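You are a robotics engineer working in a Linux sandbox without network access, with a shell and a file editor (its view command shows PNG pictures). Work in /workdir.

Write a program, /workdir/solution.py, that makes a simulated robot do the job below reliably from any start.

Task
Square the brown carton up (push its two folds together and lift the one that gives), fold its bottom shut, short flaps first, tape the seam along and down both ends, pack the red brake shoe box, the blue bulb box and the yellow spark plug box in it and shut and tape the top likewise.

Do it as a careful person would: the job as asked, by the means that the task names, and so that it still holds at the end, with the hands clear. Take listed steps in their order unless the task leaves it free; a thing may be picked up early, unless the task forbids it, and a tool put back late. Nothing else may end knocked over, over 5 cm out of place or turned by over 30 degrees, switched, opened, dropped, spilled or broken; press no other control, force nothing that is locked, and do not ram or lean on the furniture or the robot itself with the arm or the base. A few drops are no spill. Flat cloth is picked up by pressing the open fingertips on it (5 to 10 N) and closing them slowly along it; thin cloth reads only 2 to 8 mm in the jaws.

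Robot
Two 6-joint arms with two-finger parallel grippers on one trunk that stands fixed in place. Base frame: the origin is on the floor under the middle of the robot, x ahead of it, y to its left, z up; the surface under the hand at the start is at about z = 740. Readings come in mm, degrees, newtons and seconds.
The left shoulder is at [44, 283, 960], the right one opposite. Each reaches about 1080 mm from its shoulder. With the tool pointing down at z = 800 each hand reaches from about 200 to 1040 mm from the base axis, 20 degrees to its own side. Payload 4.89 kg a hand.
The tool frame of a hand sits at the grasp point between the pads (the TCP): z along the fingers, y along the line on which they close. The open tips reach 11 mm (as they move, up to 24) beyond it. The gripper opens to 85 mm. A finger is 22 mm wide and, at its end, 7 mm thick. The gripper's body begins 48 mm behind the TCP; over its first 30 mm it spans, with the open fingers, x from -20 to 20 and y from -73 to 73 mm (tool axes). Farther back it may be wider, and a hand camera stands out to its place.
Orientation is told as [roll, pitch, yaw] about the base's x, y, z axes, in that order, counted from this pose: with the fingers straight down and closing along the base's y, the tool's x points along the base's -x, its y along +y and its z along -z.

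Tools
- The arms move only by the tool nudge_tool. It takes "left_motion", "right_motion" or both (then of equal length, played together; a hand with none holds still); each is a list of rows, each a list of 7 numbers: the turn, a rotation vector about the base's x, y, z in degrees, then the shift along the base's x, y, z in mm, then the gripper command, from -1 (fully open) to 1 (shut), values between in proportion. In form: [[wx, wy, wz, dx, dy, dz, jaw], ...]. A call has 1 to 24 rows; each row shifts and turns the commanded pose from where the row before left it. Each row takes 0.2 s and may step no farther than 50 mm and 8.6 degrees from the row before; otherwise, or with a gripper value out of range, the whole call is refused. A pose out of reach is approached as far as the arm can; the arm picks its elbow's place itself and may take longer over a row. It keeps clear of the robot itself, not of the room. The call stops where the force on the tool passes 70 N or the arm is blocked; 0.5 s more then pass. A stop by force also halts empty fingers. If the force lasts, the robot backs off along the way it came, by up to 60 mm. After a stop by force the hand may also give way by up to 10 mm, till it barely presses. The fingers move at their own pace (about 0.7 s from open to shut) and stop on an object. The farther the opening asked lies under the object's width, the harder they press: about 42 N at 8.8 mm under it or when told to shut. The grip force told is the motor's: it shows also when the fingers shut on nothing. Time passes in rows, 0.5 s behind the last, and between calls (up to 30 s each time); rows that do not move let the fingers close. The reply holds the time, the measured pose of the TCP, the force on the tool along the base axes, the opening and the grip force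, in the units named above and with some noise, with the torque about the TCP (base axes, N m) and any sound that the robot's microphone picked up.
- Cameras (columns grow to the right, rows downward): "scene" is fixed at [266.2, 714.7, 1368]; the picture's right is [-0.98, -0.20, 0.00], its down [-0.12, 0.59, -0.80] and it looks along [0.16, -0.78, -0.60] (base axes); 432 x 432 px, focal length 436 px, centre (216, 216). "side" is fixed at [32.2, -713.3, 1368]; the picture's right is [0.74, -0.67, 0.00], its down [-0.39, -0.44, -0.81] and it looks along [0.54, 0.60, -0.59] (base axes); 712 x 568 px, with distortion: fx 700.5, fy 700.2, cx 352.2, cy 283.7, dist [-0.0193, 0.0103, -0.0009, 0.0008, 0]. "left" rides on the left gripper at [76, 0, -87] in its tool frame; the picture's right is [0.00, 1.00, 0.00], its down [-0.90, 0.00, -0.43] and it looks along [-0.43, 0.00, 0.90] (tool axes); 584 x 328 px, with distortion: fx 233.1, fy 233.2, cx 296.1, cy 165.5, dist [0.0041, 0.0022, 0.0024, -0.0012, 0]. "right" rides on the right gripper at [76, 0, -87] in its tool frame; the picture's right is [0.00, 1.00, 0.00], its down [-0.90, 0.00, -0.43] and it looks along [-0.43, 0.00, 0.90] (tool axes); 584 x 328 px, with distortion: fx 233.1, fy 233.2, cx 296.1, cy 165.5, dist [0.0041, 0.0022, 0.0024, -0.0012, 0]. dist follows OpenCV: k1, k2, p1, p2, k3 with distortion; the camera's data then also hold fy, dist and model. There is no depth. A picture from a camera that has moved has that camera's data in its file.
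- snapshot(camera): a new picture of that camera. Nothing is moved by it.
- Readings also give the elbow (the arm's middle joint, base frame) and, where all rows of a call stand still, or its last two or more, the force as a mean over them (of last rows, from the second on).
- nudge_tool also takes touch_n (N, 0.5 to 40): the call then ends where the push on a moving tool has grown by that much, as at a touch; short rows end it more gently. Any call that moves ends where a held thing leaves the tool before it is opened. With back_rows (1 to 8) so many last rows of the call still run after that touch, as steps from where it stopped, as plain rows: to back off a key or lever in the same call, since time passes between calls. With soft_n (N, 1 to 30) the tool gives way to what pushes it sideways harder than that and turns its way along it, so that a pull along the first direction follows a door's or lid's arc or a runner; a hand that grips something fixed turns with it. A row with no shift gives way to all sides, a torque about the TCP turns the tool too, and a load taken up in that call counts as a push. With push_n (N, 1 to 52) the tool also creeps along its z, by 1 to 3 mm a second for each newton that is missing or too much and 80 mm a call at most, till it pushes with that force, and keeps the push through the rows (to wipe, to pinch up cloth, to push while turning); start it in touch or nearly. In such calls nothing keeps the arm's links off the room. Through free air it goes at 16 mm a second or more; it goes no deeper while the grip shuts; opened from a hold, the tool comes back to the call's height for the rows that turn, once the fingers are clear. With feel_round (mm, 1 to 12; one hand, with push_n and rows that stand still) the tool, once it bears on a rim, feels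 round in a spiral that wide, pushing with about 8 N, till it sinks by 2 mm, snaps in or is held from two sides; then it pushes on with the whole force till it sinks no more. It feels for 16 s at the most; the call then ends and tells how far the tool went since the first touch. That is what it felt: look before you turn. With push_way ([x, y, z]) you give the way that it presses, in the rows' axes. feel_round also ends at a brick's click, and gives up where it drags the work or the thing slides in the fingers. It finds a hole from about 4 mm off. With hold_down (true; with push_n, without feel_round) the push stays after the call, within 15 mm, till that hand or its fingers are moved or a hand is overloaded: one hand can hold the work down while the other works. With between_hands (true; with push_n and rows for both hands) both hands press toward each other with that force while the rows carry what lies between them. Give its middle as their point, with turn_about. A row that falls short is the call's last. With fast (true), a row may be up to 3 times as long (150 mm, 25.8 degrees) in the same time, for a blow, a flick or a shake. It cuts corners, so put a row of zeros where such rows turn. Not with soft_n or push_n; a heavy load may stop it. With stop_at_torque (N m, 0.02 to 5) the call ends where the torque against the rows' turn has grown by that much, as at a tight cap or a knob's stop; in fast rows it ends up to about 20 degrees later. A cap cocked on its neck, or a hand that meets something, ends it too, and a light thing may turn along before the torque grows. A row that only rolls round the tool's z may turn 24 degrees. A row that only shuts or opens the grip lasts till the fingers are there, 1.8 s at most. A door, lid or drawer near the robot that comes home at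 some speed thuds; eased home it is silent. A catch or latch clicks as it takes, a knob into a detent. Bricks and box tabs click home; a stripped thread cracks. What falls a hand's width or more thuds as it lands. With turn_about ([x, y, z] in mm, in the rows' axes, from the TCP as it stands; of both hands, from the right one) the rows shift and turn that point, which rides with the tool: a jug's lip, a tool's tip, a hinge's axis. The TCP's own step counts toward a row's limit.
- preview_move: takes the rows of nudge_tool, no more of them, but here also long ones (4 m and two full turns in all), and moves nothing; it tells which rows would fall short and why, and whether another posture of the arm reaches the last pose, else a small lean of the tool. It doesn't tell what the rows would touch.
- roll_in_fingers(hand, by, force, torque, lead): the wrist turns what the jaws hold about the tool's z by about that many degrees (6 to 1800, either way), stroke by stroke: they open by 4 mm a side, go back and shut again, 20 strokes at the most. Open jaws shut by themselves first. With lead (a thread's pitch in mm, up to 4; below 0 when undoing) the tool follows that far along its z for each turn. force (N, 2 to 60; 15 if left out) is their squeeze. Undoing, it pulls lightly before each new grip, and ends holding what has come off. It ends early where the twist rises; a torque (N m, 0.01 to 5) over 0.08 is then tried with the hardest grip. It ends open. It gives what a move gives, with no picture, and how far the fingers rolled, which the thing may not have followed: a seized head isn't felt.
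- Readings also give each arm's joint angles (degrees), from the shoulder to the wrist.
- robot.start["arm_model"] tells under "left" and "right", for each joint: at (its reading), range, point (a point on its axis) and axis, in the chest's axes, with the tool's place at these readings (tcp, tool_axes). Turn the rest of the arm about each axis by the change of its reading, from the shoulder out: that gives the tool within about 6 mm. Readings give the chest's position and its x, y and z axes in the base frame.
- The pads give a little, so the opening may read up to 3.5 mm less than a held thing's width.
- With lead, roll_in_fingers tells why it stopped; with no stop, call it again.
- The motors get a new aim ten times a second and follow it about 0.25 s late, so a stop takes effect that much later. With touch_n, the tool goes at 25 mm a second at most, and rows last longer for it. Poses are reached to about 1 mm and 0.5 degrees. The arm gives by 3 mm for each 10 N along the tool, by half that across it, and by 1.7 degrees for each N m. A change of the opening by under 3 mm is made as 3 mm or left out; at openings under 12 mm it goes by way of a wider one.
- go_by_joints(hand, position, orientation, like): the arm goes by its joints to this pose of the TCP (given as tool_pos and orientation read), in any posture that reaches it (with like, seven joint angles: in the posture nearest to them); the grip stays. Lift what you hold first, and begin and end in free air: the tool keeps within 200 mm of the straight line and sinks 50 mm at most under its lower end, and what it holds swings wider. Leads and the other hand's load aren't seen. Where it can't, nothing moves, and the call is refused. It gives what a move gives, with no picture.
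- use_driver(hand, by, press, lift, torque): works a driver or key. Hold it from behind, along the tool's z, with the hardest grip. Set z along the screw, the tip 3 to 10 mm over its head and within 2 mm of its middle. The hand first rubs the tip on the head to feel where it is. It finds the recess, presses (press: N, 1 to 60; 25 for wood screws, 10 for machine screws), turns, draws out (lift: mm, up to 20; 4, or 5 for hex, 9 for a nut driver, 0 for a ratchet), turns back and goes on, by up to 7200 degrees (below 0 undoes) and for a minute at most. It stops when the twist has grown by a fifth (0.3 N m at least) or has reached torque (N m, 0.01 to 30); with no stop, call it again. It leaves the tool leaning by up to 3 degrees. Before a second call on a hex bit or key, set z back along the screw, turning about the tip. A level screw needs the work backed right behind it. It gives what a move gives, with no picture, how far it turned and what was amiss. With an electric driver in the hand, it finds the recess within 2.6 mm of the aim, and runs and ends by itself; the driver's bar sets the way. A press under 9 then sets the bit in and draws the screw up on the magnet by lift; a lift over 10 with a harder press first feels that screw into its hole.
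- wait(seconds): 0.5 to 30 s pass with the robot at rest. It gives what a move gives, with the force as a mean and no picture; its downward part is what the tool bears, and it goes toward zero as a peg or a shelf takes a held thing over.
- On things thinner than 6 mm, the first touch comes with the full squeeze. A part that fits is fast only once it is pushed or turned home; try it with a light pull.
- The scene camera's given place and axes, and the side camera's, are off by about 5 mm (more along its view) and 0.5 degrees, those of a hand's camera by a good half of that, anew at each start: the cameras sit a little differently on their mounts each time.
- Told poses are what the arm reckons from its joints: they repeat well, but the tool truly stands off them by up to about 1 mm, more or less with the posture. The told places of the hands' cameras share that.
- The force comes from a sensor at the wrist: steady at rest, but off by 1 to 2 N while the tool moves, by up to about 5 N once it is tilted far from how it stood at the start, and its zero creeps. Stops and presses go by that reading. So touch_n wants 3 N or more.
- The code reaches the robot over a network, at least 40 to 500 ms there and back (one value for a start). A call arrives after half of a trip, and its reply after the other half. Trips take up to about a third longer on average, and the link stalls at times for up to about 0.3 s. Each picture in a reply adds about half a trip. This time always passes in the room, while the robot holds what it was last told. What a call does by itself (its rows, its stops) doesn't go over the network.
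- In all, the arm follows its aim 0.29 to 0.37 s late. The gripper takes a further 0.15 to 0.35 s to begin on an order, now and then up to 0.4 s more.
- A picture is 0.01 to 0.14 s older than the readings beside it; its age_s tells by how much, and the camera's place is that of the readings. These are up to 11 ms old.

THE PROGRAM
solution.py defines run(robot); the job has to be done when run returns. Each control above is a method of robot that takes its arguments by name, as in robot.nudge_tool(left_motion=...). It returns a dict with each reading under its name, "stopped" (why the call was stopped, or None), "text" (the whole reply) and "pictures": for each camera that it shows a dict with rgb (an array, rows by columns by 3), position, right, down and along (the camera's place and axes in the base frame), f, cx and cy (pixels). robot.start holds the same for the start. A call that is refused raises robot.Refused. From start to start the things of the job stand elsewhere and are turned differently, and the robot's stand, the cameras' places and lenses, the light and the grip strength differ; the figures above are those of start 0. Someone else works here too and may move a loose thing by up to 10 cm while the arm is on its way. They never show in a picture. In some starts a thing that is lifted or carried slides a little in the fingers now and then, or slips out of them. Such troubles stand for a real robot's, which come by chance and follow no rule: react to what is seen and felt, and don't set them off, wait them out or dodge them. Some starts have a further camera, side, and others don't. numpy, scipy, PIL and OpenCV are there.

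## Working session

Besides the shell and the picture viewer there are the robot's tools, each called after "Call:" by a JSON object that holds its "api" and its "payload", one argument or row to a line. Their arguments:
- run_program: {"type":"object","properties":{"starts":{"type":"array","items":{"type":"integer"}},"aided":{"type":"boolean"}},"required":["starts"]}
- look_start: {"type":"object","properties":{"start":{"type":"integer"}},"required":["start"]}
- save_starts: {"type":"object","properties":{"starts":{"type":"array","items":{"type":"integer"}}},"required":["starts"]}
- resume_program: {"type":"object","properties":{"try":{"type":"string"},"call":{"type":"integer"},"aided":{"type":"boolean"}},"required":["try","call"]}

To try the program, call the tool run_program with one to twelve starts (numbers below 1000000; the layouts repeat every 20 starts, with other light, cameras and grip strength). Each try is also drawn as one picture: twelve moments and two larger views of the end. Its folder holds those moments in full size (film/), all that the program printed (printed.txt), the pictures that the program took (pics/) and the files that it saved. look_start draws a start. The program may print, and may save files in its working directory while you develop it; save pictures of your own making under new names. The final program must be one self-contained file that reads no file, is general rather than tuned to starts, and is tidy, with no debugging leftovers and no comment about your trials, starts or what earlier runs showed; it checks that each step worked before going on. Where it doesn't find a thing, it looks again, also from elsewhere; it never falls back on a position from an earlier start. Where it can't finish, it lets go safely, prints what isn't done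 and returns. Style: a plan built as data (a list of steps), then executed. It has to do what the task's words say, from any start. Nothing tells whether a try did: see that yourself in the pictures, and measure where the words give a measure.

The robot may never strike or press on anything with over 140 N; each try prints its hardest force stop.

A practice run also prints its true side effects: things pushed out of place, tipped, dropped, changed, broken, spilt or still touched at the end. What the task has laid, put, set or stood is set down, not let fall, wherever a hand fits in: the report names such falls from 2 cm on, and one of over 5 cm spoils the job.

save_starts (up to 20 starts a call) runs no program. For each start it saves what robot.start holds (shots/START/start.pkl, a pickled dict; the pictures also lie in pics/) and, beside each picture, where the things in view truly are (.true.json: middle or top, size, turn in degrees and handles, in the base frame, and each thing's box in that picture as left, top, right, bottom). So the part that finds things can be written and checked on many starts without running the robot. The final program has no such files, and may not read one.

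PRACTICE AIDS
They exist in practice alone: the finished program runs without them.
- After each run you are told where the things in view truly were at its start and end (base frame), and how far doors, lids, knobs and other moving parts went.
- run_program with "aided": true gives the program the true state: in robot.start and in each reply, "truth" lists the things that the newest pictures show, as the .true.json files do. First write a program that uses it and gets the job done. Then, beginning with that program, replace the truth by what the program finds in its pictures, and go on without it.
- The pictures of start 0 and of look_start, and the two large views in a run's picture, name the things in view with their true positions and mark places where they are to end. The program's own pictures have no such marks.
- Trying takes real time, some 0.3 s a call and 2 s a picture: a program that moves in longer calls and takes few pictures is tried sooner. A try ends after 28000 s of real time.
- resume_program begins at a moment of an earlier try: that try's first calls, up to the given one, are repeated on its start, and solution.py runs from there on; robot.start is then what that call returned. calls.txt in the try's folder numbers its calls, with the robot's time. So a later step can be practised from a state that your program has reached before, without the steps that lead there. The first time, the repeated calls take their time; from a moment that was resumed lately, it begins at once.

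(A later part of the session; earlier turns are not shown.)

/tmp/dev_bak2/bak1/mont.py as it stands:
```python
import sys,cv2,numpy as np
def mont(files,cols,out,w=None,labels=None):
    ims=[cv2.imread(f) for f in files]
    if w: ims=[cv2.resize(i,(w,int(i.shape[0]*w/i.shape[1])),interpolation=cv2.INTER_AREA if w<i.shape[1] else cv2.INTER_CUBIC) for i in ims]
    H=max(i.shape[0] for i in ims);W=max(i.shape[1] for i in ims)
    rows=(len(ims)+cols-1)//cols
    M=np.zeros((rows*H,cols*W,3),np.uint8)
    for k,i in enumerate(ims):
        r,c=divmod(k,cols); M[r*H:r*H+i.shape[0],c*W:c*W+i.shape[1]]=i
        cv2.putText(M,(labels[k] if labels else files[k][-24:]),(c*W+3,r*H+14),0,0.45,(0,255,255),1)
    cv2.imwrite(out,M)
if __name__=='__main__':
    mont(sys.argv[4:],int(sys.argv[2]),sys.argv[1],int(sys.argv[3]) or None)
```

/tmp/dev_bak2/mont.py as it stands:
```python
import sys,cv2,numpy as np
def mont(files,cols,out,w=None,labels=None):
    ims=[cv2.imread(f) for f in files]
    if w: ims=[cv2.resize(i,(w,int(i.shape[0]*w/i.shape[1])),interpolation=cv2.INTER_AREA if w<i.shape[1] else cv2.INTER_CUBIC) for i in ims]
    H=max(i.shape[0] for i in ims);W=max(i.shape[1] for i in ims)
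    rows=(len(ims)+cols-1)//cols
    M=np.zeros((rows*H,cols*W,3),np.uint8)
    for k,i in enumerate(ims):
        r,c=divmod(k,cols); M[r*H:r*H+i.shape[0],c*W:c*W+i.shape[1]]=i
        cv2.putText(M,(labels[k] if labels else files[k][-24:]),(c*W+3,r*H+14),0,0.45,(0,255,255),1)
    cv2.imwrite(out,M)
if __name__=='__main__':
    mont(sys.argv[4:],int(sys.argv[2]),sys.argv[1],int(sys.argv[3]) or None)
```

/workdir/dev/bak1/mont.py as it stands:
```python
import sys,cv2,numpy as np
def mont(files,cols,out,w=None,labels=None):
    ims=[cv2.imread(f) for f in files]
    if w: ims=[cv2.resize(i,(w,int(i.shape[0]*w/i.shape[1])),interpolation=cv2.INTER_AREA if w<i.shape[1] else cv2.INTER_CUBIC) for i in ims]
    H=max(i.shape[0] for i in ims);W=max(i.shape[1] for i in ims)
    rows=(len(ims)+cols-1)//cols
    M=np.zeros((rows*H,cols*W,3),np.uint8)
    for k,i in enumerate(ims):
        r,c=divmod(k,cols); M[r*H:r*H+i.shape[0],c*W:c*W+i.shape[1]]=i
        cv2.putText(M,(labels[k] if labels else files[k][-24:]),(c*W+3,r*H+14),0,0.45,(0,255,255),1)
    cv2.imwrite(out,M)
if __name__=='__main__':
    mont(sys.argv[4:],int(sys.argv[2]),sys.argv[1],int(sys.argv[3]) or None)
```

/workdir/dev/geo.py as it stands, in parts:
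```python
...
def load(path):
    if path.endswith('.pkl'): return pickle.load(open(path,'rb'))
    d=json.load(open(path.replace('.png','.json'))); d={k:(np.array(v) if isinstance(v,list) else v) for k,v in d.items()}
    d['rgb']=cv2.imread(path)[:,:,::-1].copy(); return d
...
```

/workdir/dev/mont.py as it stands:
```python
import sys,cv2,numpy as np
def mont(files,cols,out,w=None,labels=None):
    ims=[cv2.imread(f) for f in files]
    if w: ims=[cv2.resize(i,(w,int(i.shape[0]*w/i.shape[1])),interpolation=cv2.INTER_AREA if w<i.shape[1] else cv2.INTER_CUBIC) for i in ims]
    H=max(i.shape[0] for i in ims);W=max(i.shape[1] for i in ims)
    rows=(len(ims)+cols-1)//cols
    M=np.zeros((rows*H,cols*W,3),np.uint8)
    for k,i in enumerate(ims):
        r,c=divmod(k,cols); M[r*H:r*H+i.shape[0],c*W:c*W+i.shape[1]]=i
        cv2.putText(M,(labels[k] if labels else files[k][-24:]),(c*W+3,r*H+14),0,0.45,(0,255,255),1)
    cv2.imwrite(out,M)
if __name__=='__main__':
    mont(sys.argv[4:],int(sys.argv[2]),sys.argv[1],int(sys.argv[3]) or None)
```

Call:
{"api": "run_program", "payload": {
  "starts": [57,62,31,36],
  "aided": true
}}

```text
start 57: the program ran to its end; ended at 362 s after 187 calls; force stops 0; side effects: parcel gun is still touched; picture: runs/049_start57/film.png
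truly, at the start (base frame, mm): brown carton middle [355.0, -119.0, 742.0], turned -89.0 degrees; red brake shoe box middle [442.0, 285.0, 776.0], turned -25.0 degrees; brown carton inside top [311.0, -120.0, 828.0], turned -89.0 degrees; blue bulb box middle [398.0, 206.0, 780.0], turned -29.0 degrees; yellow spark plug box middle [357.0, 131.0, 771.0], turned -32.0 degrees; carton leaflet middle [787.0, -105.0, 873.0], turned -71.0 degrees; brown carton back top flap middle [453.0, -286.0, 752.0], turned to 0.0 degrees (shut 90.0, open 0.0); spares board middle [398.0, 206.0, 749.0], turned -29.0 degrees; brown carton right top flap middle [450.0, -321.0, 745.0], turned to -0.0 degrees (shut 90.0, open 0.0); brown carton front top flap middle [449.0, -116.0, 742.0], turned to 0.0 degrees (shut 90.0, open 0.0); brown carton back wall middle [359.0, -288.0, 752.0], turned to 178.0 degrees (shut 90.0, open 0.0); brown carton right wall middle [360.0, -324.0, 745.0], turned to 2.0 degrees (shut 90.0, open 0.0); brown carton left top flap middle [444.0, -81.0, 749.0], turned to 0.0 degrees (shut 90.0, open 0.0); water tub middle [766.0, 300.0, 767.0], turned -90.0 degrees
truly, at the end (base frame, mm): brown carton middle [343.0, -118.0, 876.0], turned -122.0 degrees; red brake shoe box middle [442.0, 285.0, 776.0], turned -25.0 degrees; brown carton inside top [417.0, -164.0, 921.0], turned -122.0 degrees; blue bulb box middle [398.0, 206.0, 780.0], turned -29.0 degrees; yellow spark plug box middle [357.0, 131.0, 771.0], turned -32.0 degrees; red tape gun middle [368.0, -559.0, 889.0], turned -1.0 degrees; brown carton left bottom flap middle [456.0, -99.0, 923.0], turned to 90.1 degrees (shut 90.0, open 0.0); brown carton front bottom flap middle [380.0, -141.0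, 927.0], turned to 90.3 degrees (shut 90.0, open 0.0); brown carton back bottom flap middle [450.0, -193.0, 927.0], turned to 90.3 degrees (shut 90.0, open 0.0); brown carton left wall middle [480.0, -64.0, 876.0], turned to 87.7 degrees (shut 90.0, open 0.0); brown carton back wall middle [487.0, -216.0, 876.0], turned to 92.3 degrees (shut 90.0, open 0.0); brown carton right bottom flap middle [374.0, -234.0, 923.0], turned to 90.1 degrees (shut 90.0, open 0.0); brown carton left top flap middle [480.0, -64.0, 787.0], turned to -0.0 degrees (shut 90.0, open 0.0); brown carton right wall middle [350.0, -270.0, 876.0], turned to 87.7 degrees (shut 90.0, open 0.0); brown carton front top flap middle [343.0, -117.0, 783.0], turned to -0.5 degrees (shut 90.0, open 0.0); brown carton back top flap middle [485.0, -215.0, 783.0], turned to 2.2 degrees (shut 90.0, open 0.0)
truly, parts that move: brown carton back top flap turns from 90 (shut) to 0 (open) degrees: 0 at the start, -0.6 to 2.8 on the way, 2.2 at the end; brown carton right top flap turns from 90 (shut) to 0 (open) degrees: -0 at the start, -0 to -0 on the way, -0 at the end; brown carton front top flap turns from 90 (shut) to 0 (open) degrees: 0 at the start, -1 to 1.1 on the way, -0.5 at the end; brown carton back wall turns from 90 (shut) to 0 (open) degrees: 178 at the start, 45 to 178 on the way, 92.3 at the end; brown carton right wall turns from 90 (shut) to 0 (open) degrees: 2 at the start, 2 to 135 on the way, 87.7 at the end; brown carton left top flap turns from 90 (shut) to 0 (open) degrees: 0 at the start, 0 to 0 on the way, -0 at the end; brown carton back bottom flap turns from 90 (shut) to 0 (open) degrees: 0 at the start, 0 to 90.3 on the way, 90.3 at the end; brown carton right bottom flap turns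 from 90 (shut) to 0 (open) degrees: -0 at the start, -0 to 150.4 on the way, 90.1 at the end
[171 338s] TROUBLE tape (0,) a move was stopped: a pose was out of reach
[179 351s] TROUBLE let_go () a move was stopped: a pose was out of reach
[186 362s] TROUBLE let_go () a move was stopped: a pose was out of reach
^^^^
  File "solution.py", line 1240, in do
    if all(self.attempt(Job.let_go) for _ in range(2)):
       ~~~^^^^^^^^^^^^^^^^^^^^^^^^^^^^^^^^^^^^^^^^^^^^
  File "solution.py", line 1240, in <genexpr>
    if all(self.attempt(Job.let_go) for _ in range(2)):
           ~~~~~~~~~~~~^^^^^^^^^^^^
  File "solution.py", line 1709, in attempt
    if s.troubles>=s.most or s.read['t']>1300: raise KeyError('enough')
                                               ^^^^^^^^^^^^^^^^^^^^^^^^
KeyError: 'enough'

start 62: the program ran to its end; ended at 947 s after 467 calls; force stops 0; side effects: none; picture: runs/049_start62/film.png
truly, at the start (base frame, mm): brown carton middle [583.0, -195.0, 742.0], turned -66.0 degrees; red brake shoe box middle [582.0, 99.0, 776.0], turned 121.0 degrees; brown carton inside top [543.0, -213.0, 828.0], turned -66.0 degrees; blue bulb box middle [662.0, 141.0, 780.0], turned 118.0 degrees; yellow spark plug box middle [738.0, 180.0, 771.0], turned 114.0 degrees; spares board middle [662.0, 141.0, 749.0], turned 118.0 degrees; brown carton back bottom flap middle [568.0, -388.0, 752.0], turned to 0.0 degrees (shut 90.0, open 0.0); brown carton right bottom flap middle [586.0, -419.0, 745.0], turned to -0.0 degrees (shut 90.0, open 0.0); brown carton back wall middle [654.0, -350.0, 752.0], turned to 178.0 degrees (shut 90.0, open 0.0); red tape gun middle [667.0, -613.0, 769.0], turned 0.0 degrees; brown carton back top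 flap middle [739.0, -311.0, 752.0], turned to 0.0 degrees (shut 90.0, open 0.0); brown carton left top flap middle [651.0, -126.0, 749.0], turned to 0.0 degrees (shut 90.0, open 0.0); brown carton front bottom flap middle [498.0, -234.0, 742.0], turned to 0.0 degrees (shut 90.0, open 0.0); brown carton left wall middle [569.0, -163.0, 749.0], turned to 2.0 degrees (shut 90.0, open 0.0); brown carton left bottom flap middle [487.0, -200.0, 749.0], turned to 0.0 degrees (shut 90.0, open 0.0); brown carton front top flap middle [669.0, -156.0, 742.0], turned to 0.0 degrees (shut 90.0, open 0.0)
truly, at the end (base frame, mm): brown carton middle [617.0, -184.0, 792.0], turned -158.0 degrees
truly, parts that move: brown carton back bottom flap turns from 90 (shut) to 0 (open) degrees: 0 at the start, 0 to 90.3 on the way, 90 at the end; brown carton right bottom flap turns from 90 (shut) to 0 (open) degrees: -0 at the start, -0 to 149.2 on the way, 89.8 at the end; brown carton back wall turns from 90 (shut) to 0 (open) degrees: 178 at the start, 45 to 178 on the way, 91.2 at the end; brown carton back top flap turns from 90 (shut) to 0 (open) degrees: 0 at the start, 0 to 90.3 on the way, 90.3 at the end; brown carton left top flap turns from 90 (shut) to 0 (open) degrees: 0 at the start, 0 to 117.4 on the way, 90 at the end; brown carton front bottom flap turns from 90 (shut) to 0 (open) degrees: 0 at the start, 0 to 90.3 on the way, 90 at the end; brown carton left wall turns from 90 (shut) to 0 (open) degrees: 2 at the start, 2 to 135 on the way, 88.8 at the end; brown carton left bottom flap turns from 90 (shut) to 0 (open) degrees: 0 at the start, 0 to 148.4 on the way, 89.8 at the end
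[467 946s] all done

start 31: the program ran to its end; ended at 316 s after 154 calls; force stops 0; side effects: spares carton back bottom is still touched; spares carton front bottom is still touched; parcel gun is still touched; picture: runs/049_start31/film.png
truly, at the start (base frame, mm): brown carton middle [381.0, -140.0, 742.0], turned -92.0 degrees; red brake shoe box middle [464.0, 116.0, 776.0], turned -87.0 degrees; brown carton inside top [337.0, -139.0, 828.0], turned -92.0 degrees; blue bulb box middle [374.0, 116.0, 780.0], turned -91.0 degrees; yellow spark plug box middle [289.0, 117.0, 771.0], turned -94.0 degrees; brown carton back top flap middle [470.0, -313.0, 752.0], turned to 0.0 degrees (shut 90.0, open 0.0); carton leaflet middle [767.0, -201.0, 873.0], turned -99.0 degrees; brown carton right top flap middle [465.0, -348.0, 745.0], turned to -0.0 degrees (shut 90.0, open 0.0); brown carton front top flap middle [475.0, -143.0, 742.0], turned to 0.0 degrees (shut 90.0, open 0.0); brown carton left top flap middle [472.0, -108.0, 749.0], turned to 0.0 degrees (shut 90.0, open 0.0); brown carton back wall middle [376.0, -310.0, 752.0], turned to 178.0 degrees (shut 90.0, open 0.0); brown carton right wall middle [375.0, -345.0, 745.0], turned to 2.0 degrees (shut 90.0, open 0.0); brown carton left wall middle [382.0, -105.0, 749.0], turned to 2.0 degrees (shut 90.0, open 0.0); brown carton back bottom flap middle [282.0, -307.0, 752.0], turned to 0.0 degrees (shut 90.0, open 0.0); brown carton right bottom flap middle [285.0, -342.0, 745.0], turned to -0.0 degrees (shut 90.0, open 0.0); spares board middle [374.0, 116.0, 749.0], turned -91.0 degrees
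truly, at the end (base frame, mm): brown carton middle [323.0, -178.0, 876.0], turned -121.0 degrees; red brake shoe box middle [464.0, 116.0, 776.0], turned -87.0 degrees; brown carton inside top [398.0, -222.0, 921.0], turned -121.0 degrees; blue bulb box middle [374.0, 116.0, 780.0], turned -91.0 degrees; yellow spark plug box middle [289.0, 117.0, 771.0], turned -94.0 degrees; brown carton right bottom flap middle [358.0, -291.0, 924.0], turned to 89.1 degrees (shut 90.0, open 0.0); red tape gun middle [405.0, -545.0, 835.0], turned -1.0 degrees; brown carton front bottom flap middle [359.0, -199.0, 940.0], turned to 72.0 degrees (shut 90.0, open 0.0); brown carton back bottom flap middle [436.0, -248.0, 941.0], turned to 71.8 degrees (shut 90.0, open 0.0); brown carton back wall middle [471.0, -269.0, 876.0], turned to 91.2 degrees (shut 90.0, open 0.0); brown carton left bottom flap middle [437.0, -155.0, 924.0], turned to 89.1 degrees (shut 90.0, open 0.0); brown carton right top flap middle [335.0, -328.0, 787.0], turned to -0.0 degrees (shut 90.0, open 0.0); brown carton left wall middle [459.0, -118.0, 876.0], turned to 88.8 degrees (shut 90.0, open 0.0); brown carton front top flap middle [324.0, -178.0, 783.0], turned to 0.9 degrees (shut 90.0, open 0.0); brown carton back top flap middle [470.0, -268.0, 783.0], turned to 1.6 degrees (shut 90.0, open 0.0); brown carton left top flap middle [459.0, -118.0, 787.0], turned to -0.0 degrees (shut 90.0, open 0.0)
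truly, parts that move: brown carton back top flap turns from 90 (shut) to 0 (open) degrees: 0 at the start, -0.3 to 1.8 on the way, 1.6 at the end; brown carton right top flap turns from 90 (shut) to 0 (open) degrees: -0 at the start, -0 to -0 on the way, -0 at the end; brown carton front top flap turns from 90 (shut) to 0 (open) degrees: 0 at the start, 0 to 1.1 on the way, 0.9 at the end; brown carton left top flap turns from 90 (shut) to 0 (open) degrees: 0 at the start, 0 to 0 on the way, -0 at the end; brown carton back wall turns from 90 (shut) to 0 (open) degrees: 178 at the start, 45 to 178 on the way, 91.2 at the end; brown carton right wall turns from 90 (shut) to 0 (open) degrees: 2 at the start, 2 to 135 on the way, 88.8 at the end; brown carton left wall turns from 90 (shut) to 0 (open) degrees: 2 at the start, 2 to 135 on the way, 88.8 at the end; brown carton back bottom flap turns from 90 (shut) to 0 (open) degrees: 0 at the start, 0 to 90.3 on the way, 71.8 at the end
[135 285s] TROUBLE tape (0,) no tape is heard coming off the roll
[145 301s] TROUBLE let_go () a move was stopped: a pose was out of reach
[153 316s] TROUBLE let_go () a move was stopped: a pose was out of reach
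^^^^
  File "solution.py", line 1240, in do
    if all(self.attempt(Job.let_go) for _ in range(2)):
       ~~~^^^^^^^^^^^^^^^^^^^^^^^^^^^^^^^^^^^^^^^^^^^^
  File "solution.py", line 1240, in <genexpr>
    if all(self.attempt(Job.let_go) for _ in range(2)):
           ~~~~~~~~~~~~^^^^^^^^^^^^
  File "solution.py", line 1709, in attempt
    if s.troubles>=s.most or s.read['t']>1300: raise KeyError('enough')
                                               ^^^^^^^^^^^^^^^^^^^^^^^^
KeyError: 'enough'

start 36: the program ran to its end; ended at 318 s after 134 calls; force stops 0; side effects: spares carton back bottom is still touched; spares carton front bottom is still touched; parcel gun is still touched; picture: runs/049_start36/film.png
truly, at the start (base frame, mm): brown carton middle [421.0, -77.0, 742.0], turned 4.0 degrees; red brake shoe box middle [537.0, 354.0, 776.0], turned -9.0 degrees; brown carton inside top [424.0, -121.0, 828.0], turned 4.0 degrees; blue bulb box middle [518.0, 266.0, 780.0], turned -12.0 degrees; yellow spark plug box middle [500.0, 183.0, 771.0], turned -16.0 degrees; carton leaflet middle [844.0, -237.0, 873.0], turned -101.0 degrees; brown carton right bottom flap middle [632.0, -153.0, 745.0], turned to -0.0 degrees (shut 90.0, open 0.0); brown carton back bottom flap middle [597.0, -159.0, 752.0], turned to 0.0 degrees (shut 90.0, open 0.0); spares board middle [518.0, 266.0, 749.0], turned -12.0 degrees; brown carton back wall middle [591.0, -65.0, 752.0], turned to 178.0 degrees (shut 90.0, open 0.0); brown carton back top flap middle [584.0, 28.0, 752.0], turned to 0.0 degrees (shut 90.0, open 0.0); brown carton front top flap middle [415.0, 17.0, 742.0], turned to 0.0 degrees (shut 90.0, open 0.0); brown carton left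 top flap middle [380.0, 11.0, 749.0], turned to 0.0 degrees (shut 90.0, open 0.0); brown carton front bottom flap middle [427.0, -170.0, 742.0], turned to 0.0 degrees (shut 90.0, open 0.0); brown carton left bottom flap middle [392.0, -169.0, 749.0], turned to 0.0 degrees (shut 90.0, open 0.0); red tape gun middle [427.0, -499.0, 769.0], turned -4.0 degrees
truly, at the end (base frame, mm): brown carton middle [364.0, -153.0, 876.0], turned -124.0 degrees; red brake shoe box middle [537.0, 354.0, 776.0], turned -9.0 degrees; brown carton inside top [436.0, -201.0, 921.0], turned -124.0 degrees; blue bulb box middle [518.0, 266.0, 780.0], turned -12.0 degrees; yellow spark plug box middle [500.0, 183.0, 771.0], turned -16.0 degrees; brown carton right bottom flap middle [392.0, -268.0, 924.0], turned to 89.2 degrees (shut 90.0, open 0.0); red tape gun middle [544.0, -43.0, 1081.0], turned 178.0 degrees; brown carton front bottom flap middle [398.0, -176.0, 941.0], turned to 71.4 degrees (shut 90.0, open 0.0); brown carton back bottom flap middle [473.0, -229.0, 941.0], turned to 71.7 degrees (shut 90.0, open 0.0); brown carton right wall middle [367.0, -303.0, 876.0], turned to 89.0 degrees (shut 90.0, open 0.0); brown carton back wall middle [507.0, -252.0, 876.0], turned to 91.0 degrees (shut 90.0, open 0.0); brown carton right top flap middle [367.0, -303.0, 787.0], turned to -0.0 degrees (shut 90.0, open 0.0); brown carton left wall middle [504.0, -102.0, 876.0], turned to 89.0 degrees (shut 90.0, open 0.0); brown carton front top flap middle [365.0, -153.0, 783.0], turned to 0.5 degrees (shut 90.0, open 0.0); brown carton back top flap middle [506.0, -252.0, 783.0], turned to 1.0 degrees (shut 90.0, open 0.0); brown carton left top flap middle [504.0, -102.0, 787.0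], turned to 0.0 degrees (shut 90.0, open 0.0)
truly, parts that move: brown carton right bottom flap turns from 90 (shut) to 0 (open) degrees: -0 at the start, -0 to 149 on the way, 89.2 at the end; brown carton back bottom flap turns from 90 (shut) to 0 (open) degrees: 0 at the start, 0 to 90.3 on the way, 71.7 at the end; brown carton back wall turns from 90 (shut) to 0 (open) degrees: 178 at the start, 45 to 178 on the way, 91 at the end; brown carton back top flap turns from 90 (shut) to 0 (open) degrees: 0 at the start, -0.4 to 1 on the way, 1 at the end; brown carton front top flap turns from 90 (shut) to 0 (open) degrees: 0 at the start, 0 to 1.1 on the way, 0.5 at the end; brown carton left top flap turns from 90 (shut) to 0 (open) degrees: 0 at the start, 0 to 0 on the way, 0 at the end; brown carton front bottom flap turns from 90 (shut) to 0 (open) degrees: 0 at the start, 0 to 90.3 on the way, 71.4 at the end; brown carton left bottom flap turns from 90 (shut) to 0 (open) degrees: 0 at the start, 0 to 146.7 on the way, 89 at the end
[125 308s] TROUBLE tape (0,) no tape is heard coming off the roll
[130 315s] TROUBLE let_go () a pose is out of reach of the right hand
[133 318s] TROUBLE let_go () a pose is out of reach of the right hand
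^^^^
  File "solution.py", line 1240, in do
    if all(self.attempt(Job.let_go) for _ in range(2)):
       ~~~^^^^^^^^^^^^^^^^^^^^^^^^^^^^^^^^^^^^^^^^^^^^
  File "solution.py", line 1240, in <genexpr>
    if all(self.attempt(Job.let_go) for _ in range(2)):
           ~~~~~~~~~~~~^^^^^^^^^^^^
  File "solution.py", line 1709, in attempt
    if s.troubles>=s.most or s.read['t']>1300: raise KeyError('enough')
                                               ^^^^^^^^^^^^^^^^^^^^^^^^
KeyError: 'enough'
```

```bash
cat /tmp/dry1.txt /tmp/dry2.txt | cut -c1-200 | grep -v "^\(0\|1\|2\|3\|4\|9\|10\|11\|12\|13\|14\) "
```

```text
5 (560, -258, -90) (473, -185, -126) c5 r1719 38s 1:{l.ground*:5,l.ground:3} [(2,-90,30,53),(2,0,-15,66),(6,0,-15,67),(6,-90,45,58),(6,-90,45,17)]
6 (505, -251, -80) (447, -245, -126) c5 r1787 34s  [(2,-90,30,53),(2,0,-30,56),(6,90,-45,19),(6,90,-75,34),(6,0,-15,35)]
7 (585, -174, -83) (438, -82, -125) c4 r1665 49s  [(2,-90,45,29),(6,0,-15,77),(6,-90,45,57),(6,-90,45,27)]
8 (564, -258, -87) (476, -236, -126) c6 r1797 41s 1:{l.ground:1} [(2,-90,45,39),(2,0,0,39),(6,0,0,50),(6,-90,45,63),(6,-90,45,34),(6,0,-15,34)]
15 (528, -319, -90) (463, -258, -122) c6 r1787 35s 1:{r.ground:-3,r.tapegun:-2} [(2,-90,30,33),(2,0,0,45),(6,0,0,58),(6,-90,45,48),(6,-90,45,15),(6,0,0,23)]
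16 (405, -97, -57) (441, -191, -126) c4 r1724 37s 1:{r.leaflet:-2} [(2,-90,45,20),(6,90,-45,20),(6,90,-60,28),(6,0,-15,26)]
17 (498, -216, -83) (411, -192, -125) c4 r1695 31s 1:{l.ground:-2} [(2,-90,45,35),(6,90,-45,40),(6,90,-60,24),(6,0,-30,27)]
18 (533, -283, -87) (473, -208, -126) c5 r1776 37s 1:{l.ground:-4} [(2,-90,30,46),(2,0,-15,67),(6,90,-45,16),(6,90,-75,24),(6,0,-15,31)]
19 (528, -240, -87) (476, -236, -126) c6 r1784 45s 1:{l.ground:-4} [(2,-90,45,48),(2,0,0,39),(6,0,0,50),(6,-90,45,51),(6,-90,45,23),(6,0,-15,31)]
```

```bash
cd /workdir; for s in 57 31 36; do echo "--- $s"; sed -n '/== 5/,$p' runs/049_start$s/log.txt | cut -c1-260 | grep -v "^ *\(File\|\^\|~\)" | head -42; done
```

```text
--- 57
[88 211s] == 5 tape the bottom wall 491 {'nudge_tool': 301, 'snapshot': 93, 'wait': 38}
[91 217s]   fit carton (90,-180,[88,88,53,53,0,0,0,0]) (416, -167, -124) q0.93 n17482 err [-0.5, 0.9] 0.9
[91 217s]   fit carton (90,-180,[90,90,90,90,0,0,0,0]) (414, -170, -125) q0.94 n14920 err [-2.1, -2.0] 0.4
[98 230s] held [0.3, -0.1, -2.4]
[101 231s]   fit carton (90,-180,[90,90,90,90,0,0,0,0]) (413, -166, 58) q0.89 n28383 err [-0.2, -0.4] 0.4
[103 238s]   fit tape gun () (279, -574, -1) q0.85 n6846 err [-0.8, 1.4] 0.1
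[105 242s]   touch right 0.0 [-0.7, -0.7, 1.2] 
[107 243s] gun in hand [0.0, 0.0] [0.8, -72.2] true [0.0, -1.0, 0.2] w 22.1
[109 246s] gun in hand [-2.6, -1.0] [0.8, -72.2] true [-2.8, -2.4, 0.3] w 22.1
[112 252s] gun in hand [-4.1, -1.6] [0.8, -72.2] true [-3.5, -2.6, 0.1] w 22.1
[115 258s]   touch right 21.1 [1.5, -1.6, -4.2] stopped in row 9 (right hand): the force on the tool changed
[125 268s] rolled [-131.0, 0.0, -39.0] [-130.0, -0.0, -4.0] 3
[129 275s]   touch right 25.0 [0.5, -2.1, -2.8] stopped in row 7 (right hand): the force on the tool changed
[147 303s] held [0.5, 1.4, -2.8]
[149 306s] rolled [-100.0, -0.0, 16.0] [118.0, -0.0, 16.0] 12
[153 314s]   touch right 22.9 [0.2, -2.4, -4.1] stopped in row 8 (right hand): the force on the tool changed
[163 324s] rolled [131.0, -1.0, -23.0] [130.0, -0.0, -57.0] 3
[164 328s] heard snap
[170 337s] gun in hand [-19.0, -13.3] [0.8, -72.2] true [-18.0, -8.7, -1.1] w 22.1
[171 338s]    OFF {'right': [0.0, 0.0]} {'right': [-71.0, -21.0, 0.0, 159.0, 145.0, 72.0, -69.0]} a pose was out of reach
[171 338s] TROUBLE tape (0,) a move was stopped: a pose was out of reach
[172 338s] t171 [343.0, -118.0, 876.0] -122.0 90  bw92 lw88 rw88 bbf90 lbf90 rbf90 fbf90 btf2 ltf0 ftf0
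[175 347s]   touch right 0.0 [-0.3, 0.0, -4.0] 
[178 350s] gun in hand [-20.4, -14.2] [0.8, -72.2] true [-19.1, -8.8, -1.8] w 22.1
[179 351s]    OFF {'right': [0.0, 0.0]} {'right': [-82.0, -38.0, 0.0, 159.0, 125.0, 63.0, -80.0]} a pose was out of reach
[179 351s] TROUBLE let_go () a move was stopped: a pose was out of reach
[180 351s] t179 [343.0, -118.0, 876.0] -122.0 90  bw92 lw88 rw88 bbf90 lbf90 rbf90 fbf90 btf2 ltf0 ftf0
[183 359s]   touch right 0.0 [-0.2, -0.2, -4.2] 
[185 361s] gun in hand [-23.0, -15.4] [0.8, -72.2] true [-21.3, -10.0, -1.7] w 22.1
[186 362s]    OFF {'right': [0.0, 0.0]} {'right': [-83.0, -40.0, 0.0, 158.0, 123.0, 62.0, -81.0]} a pose was out of reach
[186 362s] TROUBLE let_go () a move was stopped: a pose was out of reach
[187 362s] t186 [343.0, -118.0, 876.0] -122.0 90  bw92 lw88 rw88 bbf90 lbf90 rbf90 fbf90 btf2 ltf0 ftf0
[187 362s] Traceback (most recent call last):
    if not job.do(*entry): job.say('GAVE UP at',k,brief=True); break
    if all(self.attempt(Job.let_go) for _ in range(2)):
    if all(self.attempt(Job.let_go) for _ in range(2)):
    if s.troubles>=s.most or s.read['t']>1300: raise KeyError('enough')
KeyError: 'enough'

--- 31
[97 224s] == 5 tape the bottom wall 536 {'nudge_tool': 345, 'snapshot': 93, 'wait': 37}
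[100 229s]   fit carton (90,-180,[88,88,53,53,0,0,0,0]) (404, -222, -124) q0.94 n18467 err [-0.8, 2.9] 1.6
[100 229s]   fit carton (90,-180,[90,90,90,90,0,0,0,0]) (403, -226, -125) q0.96 n16037 err [-2.4, -1.0] 1.2
[107 243s] held [-0.6, -0.2, -2.7]
[110 245s]   fit carton (90,-180,[90,90,90,90,0,0,0,0]) (400, -222, 59) q0.86 n28380 err [0.3, -0.5] 1.0
[113 253s]   fit tape gun () (292, -560, -1) q0.88 n7182 err [-3.0, -0.7] -0.4
[115 257s]   touch right 0.0 [0.1, 0.3, 1.0] 
[117 259s] gun in hand [-0.0, -0.0] [3.4, -71.5] true [0.2, -3.0, 0.6] w 22.1
[119 262s] gun in hand [-9.8, 12.3] [3.4, -71.5] true [-17.3, -8.7, 9.8] w 22.1
[123 269s] gun in hand [-9.5, 14.6] [3.4, -71.5] true [-17.2, -9.2, 11.1] w 22.1
[126 274s]   touch right 24.3 [1.9, 0.5, -8.4] stopped in row 8 (right hand): the force on the tool changed
[135 285s] TROUBLE tape (0,) no tape is heard coming off the roll
[136 285s] t135 [328.0, -173.0, 876.0] -122.0 90  bw92 lw88 rw88 bbf90 lbf90 rbf90 fbf90 btf1 rtf0 ftf1
[139 289s]   touch left 0.0 [-0.3, -1.3, 4.3] 
[140 292s]   touch right 0.0 [0.9, -0.2, -8.7] 
[144 300s] gun in hand [-13.6, 10.9] [3.4, -71.5] true [-20.2, -10.4, 9.3] w 22.1
[145 301s]    OFF {'right': [0.0, 0.0]} {'right': [-64.0, -12.0, 0.0, 160.0, 159.0, 71.0, -60.0]} a pose was out of reach
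[145 301s] TROUBLE let_go () a move was stopped: a pose was out of reach
[146 301s] t145 [323.0, -178.0, 876.0] -121.0 90  bw91 lw89 rw89 bbf79 lbf89 rbf89 fbf79 btf2 rtf0 ftf1
[148 304s]   touch left 0.0 [1.3, 0.0, 2.7] 
[150 312s]   touch right 0.0 [0.2, 0.8, -3.2] 
[152 314s] gun in hand [-13.8, 10.2] [3.4, -71.5] true [-20.8, -10.2, 9.5] w 22.1
[153 316s]    OFF {'right': [0.0, 0.0]} {'right': [-66.0, -18.0, 0.0, 159.0, 152.0, 69.0, -63.0]} a pose was out of reach
[153 316s] TROUBLE let_go () a move was stopped: a pose was out of reach
[154 316s] t153 [323.0, -178.0, 876.0] -121.0 90  bw91 lw89 rw89 bbf72 lbf89 rbf89 fbf72 btf2 rtf0 ftf1
[154 316s] Traceback (most recent call last):
    if not job.do(*entry): job.say('GAVE UP at',k,brief=True); break
    if all(self.attempt(Job.let_go) for _ in range(2)):
    if all(self.attempt(Job.let_go) for _ in range(2)):
    if s.troubles>=s.most or s.read['t']>1300: raise KeyError('enough')
KeyError: 'enough'

--- 36
[86 239s] == 5 tape the bottom wall 534 {'nudge_tool': 330, 'snapshot': 98, 'wait': 36}
[89 245s]   fit carton (90,-180,[88,88,53,53,0,0,0,0]) (436, -200, -124) q0.90 n17039 err [-1.2, 1.7] 0.7
[89 245s]   fit carton (90,-180,[90,90,90,90,0,0,0,0]) (434, -202, 55) q0.95 n15535 err [-3.3, -0.9] 0.2
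[96 262s] held [-0.2, -0.3, -3.7]
[99 263s]   fit carton (90,-180,[90,90,90,90,0,0,0,0]) (439, -200, 55) q0.90 n30450 err [1.1, 0.6] -0.0
[103 273s]   fit tape gun () (331, -510, -4) q0.88 n6649 err [-1.3, -0.0] 0.1
[105 278s]   touch right 0.0 [-1.2, 0.4, -0.1] 
[107 280s] gun in hand [-0.0, -0.0] [1.7, -73.9] true [-0.1, -1.4, -0.5] w 21.8
[109 283s] gun in hand [-25.9, -14.6] [1.7, -73.9] true [-30.5, -11.6, -4.1] w 21.8
[113 290s] gun in hand [-24.1, -18.9] [1.7, -73.9] true [-32.2, -15.1, -3.0] w 21.8
[116 296s]   touch right 19.3 [6.4, -1.8, -3.8] stopped in row 10 (right hand): the force on the tool change
[125 308s] TROUBLE tape (0,) no tape is heard coming off the roll
[126 308s] t125 [367.0, -149.0, 876.0] -125.0 90  bw91 lw89 rw89 bbf90 lbf90 rbf90 fbf90 btf0 rtf0 ftf1
[129 313s]   touch left 0.0 [-0.2, 0.3, 4.4] 
[130 315s]   touch right 0.0 [5.5, -2.3, -3.7] 
[130 315s] TROUBLE let_go () a pose is out of reach of the right hand
[131 315s] t130 [365.0, -153.0, 876.0] -124.0 90  bw91 lw89 rw89 bbf79 lbf89 rbf89 fbf79 btf1 rtf0 ftf0
[133 318s]   touch left 0.0 [0.9, 0.1, 1.6] 
[133 318s] TROUBLE let_go () a pose is out of reach of the right hand
[134 318s] t133 [364.0, -153.0, 876.0] -124.0 90  bw91 lw89 rw89 bbf72 lbf89 rbf89 fbf71 btf1 rtf0 ftf0
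[134 318s] Traceback (most recent call last):
    if not job.do(*entry): job.say('GAVE UP at',k,brief=True); break
    if all(self.attempt(Job.let_go) for _ in range(2)):
    if all(self.attempt(Job.let_go) for _ in range(2)):
    if s.troubles>=s.most or s.read['t']>1300: raise KeyError('enough')
KeyError: 'enough'
```

```bash
cd /workdir; python3 - <<'E'
import json,glob
for d in sorted(glob.glob('runs/04[4-9]_start*')):
    o=[]
    for f in sorted(glob.glob(d+'/c*r.json')):
        j=json.load(open(f)); r=j['read']
        if 18<r['right_grip_width']<25: o.append((f.split('/')[-1][:5],r['right_finger_force'],r['right_wrist_force'][2]))
    print(d,o[:8])
E
grep -h "gun in hand" runs/049_start62/log.txt runs/04[5-7]*/log.txt | cut -c1-120; ls runs/049_start36 runs/049_start31
```

```text
runs/044_start14 []
runs/045_start14 [('c369r', 27.7, 0.1), ('c371r', 27.7, -5.1), ('c375r', 27.6, -2.0), ('c434r', 27.5, -4.3)]
runs/046_start20 [('c122r', 21.4, 1.4), ('c124r', 22.0, -3.4), ('c128r', 21.9, -4.5)]
runs/046_start22 [('c198r', 36.0, 0.6), ('c200r', 35.4, -4.7), ('c206r', 35.9, -4.0)]
runs/046_start24 [('c119r', 34.9, -0.7), ('c121r', 34.9, -4.7), ('c125r', 34.5, -6.2), ('c181r', 34.5, -4.3), ('c361r', 35.4, 1.3), ('c363r', 34.7, -4.9), ('c367r', 35.0, -5.7), ('c424r', 34.6, -4.7)]
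runs/047_start37 []
runs/047_start42 [('c123r', 41.6, -0.5), ('c125r', 41.7, -5.1), ('c127r', 41.9, -5.6), ('c188r', 41.5, -4.3), ('c214r', 41.9, 1.7), ('c216r', 41.6, -4.2), ('c218r', 41.5, -5.5), ('c279r', 42.0, -4.7)]
runs/048_start2 []
runs/049_start31 [('c117r', 40.0, 1.3), ('c119r', 39.4, -3.8), ('c123r', 39.7, -8.7), ('c144r', 40.0, -3.0), ('c152r', 40.0, -2.5)]
runs/049_start36 [('c107r', 19.4, 3.8), ('c109r', 19.9, -4.8), ('c113r', 19.5, -3.4)]
runs/049_start57 [('c107r', 22.9, 0.2), ('c109r', 22.7, -3.8), ('c112r', 22.8, -3.5), ('c170r', 22.6, -3.7), ('c178r', 23.1, -3.2), ('c185r', 23.1, -3.5)]
runs/049_start62 [('c116r', 40.9, 1.4), ('c118r', 41.0, -4.8), ('c120r', 40.7, -4.0), ('c175r', 41.5, -5.1), ('c386r', 40.7, 1.6), ('c388r', 40.9, -4.6), ('c391r', 41.1, -3.6), ('c452r', 40.9, -4.3)]
[116 300s] gun in hand [0.0, -0.0] [4.2, -66.4] true [0.0, -2.5, 1.0] w 22.1
[118 303s] gun in hand [0.3, -0.1] [4.2, -66.4] true [-0.2, -2.3, 1.0] w 22.1
[120 309s] gun in hand [-0.7, -0.3] [4.2, -66.4] true [-0.2, -2.4, 1.4] w 22.1
[175 402s] gun in hand [-1.2, -0.5] [4.2, -66.4] true [-1.2, -3.3, 1.0] w 22.1
[386 806s] gun in hand [0.0, 0.0] [4.4, -65.9] true [-0.2, -2.9, 1.4] w 22.1
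[388 809s] gun in hand [0.3, -0.1] [4.4, -65.9] true [0.1, -3.3, 1.1] w 22.1
[391 817s] gun in hand [-0.8, -0.3] [4.4, -65.9] true [0.1, -3.1, 1.0] w 22.1
[452 917s] gun in hand [-3.6, -1.4] [4.4, -65.9] true [-3.3, -5.8, 1.1] w 22.1
[122 263s] gun in hand [0.0, 0.0] [3.8, -40.0] true [-0.2, -0.7, -0.2] w 21.8
[124 266s] gun in hand [-6.8, 41.0] [3.8, -40.0] true [-5.9, -3.3, -1.0] w 21.8
[128 274s] gun in hand [-7.1, 44.0] [3.8, -40.0] true [-6.3, -3.6, -0.4] w 21.8
[198 446s] gun in hand [0.0, 0.0] [2.0, 1.0] true [-0.1, -1.9, 0.8] w 22.0
[200 450s] gun in hand [-0.5, 0.0] [2.0, 1.0] true [-1.0, -2.4, 0.6] w 22.0
[206 462s] gun in hand [-0.5, 0.0] [2.0, 1.0] true [-0.6, -2.2, 1.1] w 22.0
[119 274s] gun in hand [0.0, 0.0] [3.8, 3.0] true [-0.0, -2.6, 0.4] w 22.1
[121 277s] gun in hand [0.1, 0.0] [3.8, 3.0] true [-0.2, -2.5, 0.7] w 22.1
[125 285s] gun in hand [-0.8, 0.0] [3.8, 3.0] true [0.2, -2.3, 0.1] w 22.1
[181 386s] gun in hand [-1.5, 0.0] [3.8, 3.0] true [-0.9, -3.3, -0.0] w 22.1
[361 751s] gun in hand [0.0, 0.0] [4.2, 5.0] true [-0.0, -1.3, 1.0] w 22.1
[363 754s] gun in hand [0.2, 0.0] [4.2, 5.0] true [-0.1, -1.6, 1.5] w 22.1
[367 763s] gun in hand [-0.9, 0.0] [4.2, 5.0] true [0.2, -1.2, 0.7] w 22.1
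[424 864s] gun in hand [-2.0, 0.0] [4.2, 5.0] true [-2.2, -3.1, 1.0] w 22.1
[123 307s] gun in hand [0.0, 0.0] [1.4, -89.2] true [0.1, -0.9, -0.0] w 22.0
[125 310s] gun in hand [-1.1, -0.4] [1.4, -89.2] true [-1.0, -1.8, -0.7] w 22.0
[127 316s] gun in hand [-1.8, -0.7] [1.4, -89.2] true [-1.8, -1.6, -0.3] w 22.0
[188 424s] gun in hand [-3.1, -1.2] [1.4, -89.2] true [-3.6, -3.0, -0.4] w 22.0
[214 472s] gun in hand [-0.0, -0.0] [2.2, -86.4] true [0.3, -1.5, 0.7] w 22.0
[216 475s] gun in hand [-3.5, -1.4] [2.2, -86.4] true [-3.2, -1.9, 0.8] w 22.0
[218 481s] gun in hand [-3.8, -1.5] [2.2, -86.4] true [-3.3, -2.5, 0.4] w 22.0
[279 590s] gun in hand [-5.3, -2.1] [2.2, -86.4] true [-4.8, -3.6, 0.3] w 22.0
[304 637s] gun in hand [0.0, 0.0] [0.7, -90.6] true [0.0, -1.7, -0.7] w 22.0
[306 641s] gun in hand [-0.4, -0.1] [0.7, -90.6] true [-1.1, -1.8, -0.7] w 22.0
[309 648s] gun in hand [-6.3, -6.8] [0.7, -90.6] true [-5.8, -5.3, -1.4] w 22.0
[370 757s] gun in hand [-7.8, -3.1] [0.7, -90.6] true [-7.6, -6.7, -1.9] w 22.0
[395 804s] gun in hand [0.0, -0.0] [1.7, -86.4] true [0.2, -0.8, 0.3] w 22.0
[397 808s] gun in hand [0.5, -0.2] [1.7, -86.4] true [0.3, -1.4, 0.2] w 22.0
[400 815s] gun in hand [-0.6, -0.3] [1.7, -86.4] true [-0.3, -1.3, 0.7] w 22.0
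[455 914s] gun in hand [-3.5, -5.7] [1.7, -86.4] true [-2.5, -4.6, -0.8] w 22.0
[657 1334s] gun in hand [0.0, -0.0] [1.8, -84.9] true [-0.2, -1.2, 1.2] w 22.0
[659 1337s] gun in hand [-0.8, -0.3] [1.8, -84.9] true [-1.5, -1.6, 1.5] w 22.0
[663 1346s] gun in hand [-1.3, -0.5] [1.8, -84.9] true [-1.3, -2.2, 1.3] w 22.0
[712 1443s] gun in hand [-1.4, -0.6] [1.8, -84.9] true [-1.9, -2.5, 0.7] w 22.0
[738 1491s] gun in hand [-0.0, -0.0] [1.6, -87.8] true [0.0, -1.2, 0.4] w 22.0
[740 1494s] gun in hand [0.0, -0.0] [1.6, -87.8] true [-0.6, -1.6, 0.3] w 22.0
[743 1501s] gun in hand [-1.0, -0.4] [1.6, -87.8] true [-0.7, -1.9, -0.0] w 22.0
[792 1598s] gun in hand [-1.1, -0.5] [1.6, -87.8] true [-1.5, -2.0, 0.2] w 22.0
[816 1644s] gun in hand [0.0, 0.0] [1.6, -86.4] true [-0.1, -1.5, 0.6] w 22.0
[818 1647s] gun in hand [-1.1, -0.4] [1.6, -86.4] true [-0.9, -1.6, 0.5] w 22.0
[821 1654s] gun in hand [-1.7, -0.7] [1.6, -86.4] true [-1.2, -1.4, 0.3] w 22.0
[873 1753s] gun in hand [-2.0, -0.8] [1.6, -86.4] true [-2.4, -1.8, 0.4] w 22.0
[899 1801s] gun in hand [-0.0, -0.0] [1.9, -86.4] true [-0.2, -1.3, 0.9] w 22.0
[901 1804s] gun in hand [-0.7, -0.3] [1.9, -86.4] true [-1.2, -1.2, 1.3] w 22.0
[904 1812s] gun in hand [-3.6, -1.4] [1.9, -86.4] true [-3.3, -3.7, 0.8] w 22.0
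[951 1904s] gun in hand [-8.7, -3.5] [1.9, -86.4] true [-8.3, -6.4, 0.4] w 22.0
runs/049_start31:
c003l.json
c003l.png
c004r.json
c004r.png
c007l.json
c007l.png
c008r.json
c008r.png
c013l.json
c013l.png
c014r.json
c014r.png
c017l.json
c017l.png
c018r.json
c018r.png
c022l.json
c022l.png
c023r.json
c023r.png
c043l.json
c043l.png
c044r.json
c044r.png
c052l.json
c052l.png
c053r.json
c053r.png
c056l.json
c056l.png
c057r.json
c057r.png
c065l.json
c065l.png
c066r.json
c066r.png
c071l.json
c071l.png
c072r.json
c072r.png
c080l.json
c080l.png
c081r.json
c081r.png
c085l.json
c085l.png
c086r.json
c086r.png
c095l.json
c095l.png
c096r.json
c096r.png
c099l.json
c099l.png
c100r.json
c100r.png
c109l.json
c109l.png
c110r.json
c110r.png
c113r.json
c113r.png
c117r.json
c117r.png
c119r.json
c119r.png
c123r.json
c123r.png
c144r.json
c144r.png
c152r.json
c152r.png
calls.txt
film
film.png
log.txt
pics
printed.txt
s0.json
s0.png
s1.json
s1.png
s2.json
s2.png
s3.json
s3.png
s4.json
s4.png
solution.py
state1.txt
state2.txt
state3.txt
state4.txt
state5.txt
t135.json
t135.png
t145.json
t145.png
t153.json
t153.png

runs/049_start36:
c003l.json
c003l.png
c004r.json
c004r.png
c007l.json
c007l.png
c008r.json
c008r.png
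c013l.json
c013l.png
c014r.json
c014r.png
c017l.json
c017l.png
c018r.json
c018r.png
c024l.json
c024l.png
c025r.json
c025r.png
c045l.json
c045l.png
c046r.json
c046r.png
c054l.json
c054l.png
c055r.json
c055r.png
c059l.json
c059l.png
c060r.json
c060r.png
c068l.json
c068l.png
c069r.json
c069r.png
c074l.json
c074l.png
c075r.json
c075r.png
c084l.json
c084l.png
c085r.json
c085r.png
c088l.json
c088l.png
c089r.json
c089r.png
c098l.json
c098l.png
c099r.json
c099r.png
c103r.json
c103r.png
c107r.json
c107r.png
c109r.json
c109r.png
c113r.json
c113r.png
calls.txt
film
film.png
log.txt
pics
printed.txt
s0.json
s0.png
s1.json
s1.png
s2.json
s2.png
s3.json
s3.png
s4.json
s4.png
solution.py
state1.txt
state2.txt
state3.txt
state4.txt
state5.txt
t125.json
t125.png
t130.json
t130.png
t133.json
t133.png
```

```bash
cd /workdir; python3 dev/mont.py /tmp/m.png 2 700 runs/049_start31/c117r.png runs/049_start31/c119r.png runs/049_start31/c123r.png runs/049_start36/c109r.png runs/049_start62/c116r.png runs/049_start62/c120r.png; python3 - <<'E'
import json,glob,pickle,numpy as np
L=pickle.load(open('dev/layouts.pkl','rb'))
for n in range(20):
    g=L[n].get('red tape gun'); print(n,g and (g['centre'],g['yaw'],g.get('size')))
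for f in ('049_start62/c116r','049_start62/c118r','049_start57/c107r','049_start57/c109r','049_start36/c107r','049_start36/c109r','049_start31/c117r','049_start31/c119r','049_start31/c123r'):
    r=json.load(open('runs/'+f+'.json'))['read']; print(f,r['right_wrist_force'],r['right_wrist_torque'],r['right_orientation'])
E
```

```text
0 ([439.0, -561.0, 769.0], -3.0, [307.0, 125.0, 58.0])
1 ([441.0, -565.0, 769.0], -2.0, [307.0, 125.0, 58.0])
2 ([667.0, -613.0, 769.0], 0.0, [307.0, 125.0, 58.0])
3 ([411.0, -540.0, 769.0], 0.0, [307.0, 125.0, 58.0])
4 ([430.0, -648.0, 769.0], -7.0, [307.0, 125.0, 58.0])
5 ([461.0, -589.0, 769.0], 0.0, [307.0, 125.0, 58.0])
6 ([432.0, -598.0, 769.0], -9.0, [307.0, 125.0, 58.0])
7 ([528.0, -494.0, 769.0], 6.0, [307.0, 125.0, 58.0])
8 ([487.0, -609.0, 769.0], -6.0, [307.0, 125.0, 58.0])
9 ([469.0, -650.0, 769.0], -4.0, [307.0, 125.0, 58.0])
10 None
11 ([389.0, -544.0, 769.0], -1.0, [307.0, 125.0, 58.0])
12 ([461.0, -590.0, 769.0], 0.0, [307.0, 125.0, 58.0])
13 ([464.0, -560.0, 769.0], 2.0, [307.0, 125.0, 58.0])
14 ([440.0, -592.0, 769.0], 8.0, [307.0, 125.0, 58.0])
15 ([436.0, -623.0, 769.0], 5.0, [307.0, 125.0, 58.0])
16 ([427.0, -499.0, 769.0], -4.0, [307.0, 125.0, 58.0])
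17 ([373.0, -560.0, 769.0], -1.0, [307.0, 125.0, 58.0])
18 ([446.0, -603.0, 769.0], -4.0, [307.0, 125.0, 58.0])
19 ([484.0, -594.0, 769.0], 7.0, [307.0, 125.0, 58.0])
049_start62/c116r [-3.0, 1.2, 1.4] [0.08, -0.47, 0.1] [0.0, -22.0, -0.2]
049_start62/c118r [-1.0, 0.0, -4.8] [-0.1, 0.09, -0.02] [-0.1, -21.6, -0.2]
049_start57/c107r [0.3, -1.0, 0.2] [-0.05, -0.16, -0.09] [-0.1, -8.0, -0.9]
049_start57/c109r [0.4, -0.2, -3.8] [-0.03, 0.28, 0.01] [-0.1, -7.7, -0.8]
049_start36/c107r [-1.1, -0.8, 3.8] [-0.09, -0.22, -0.1] [-0.1, -14.1, -3.9]
049_start36/c109r [-1.2, 0.4, -4.8] [-0.09, 0.06, 0.0] [-0.1, -13.6, -3.8]
049_start31/c117r [-0.4, 0.7, 1.3] [-0.18, 0.16, -0.02] [0.1, -9.8, -1.4]
049_start31/c119r [0.0, 0.8, -3.8] [-0.15, 0.26, -0.05] [0.0, -9.4, -1.4]
049_start31/c123r [1.5, -0.4, -8.7] [0.24, 0.57, 0.12] [5.4, 70.5, -25.9]
```

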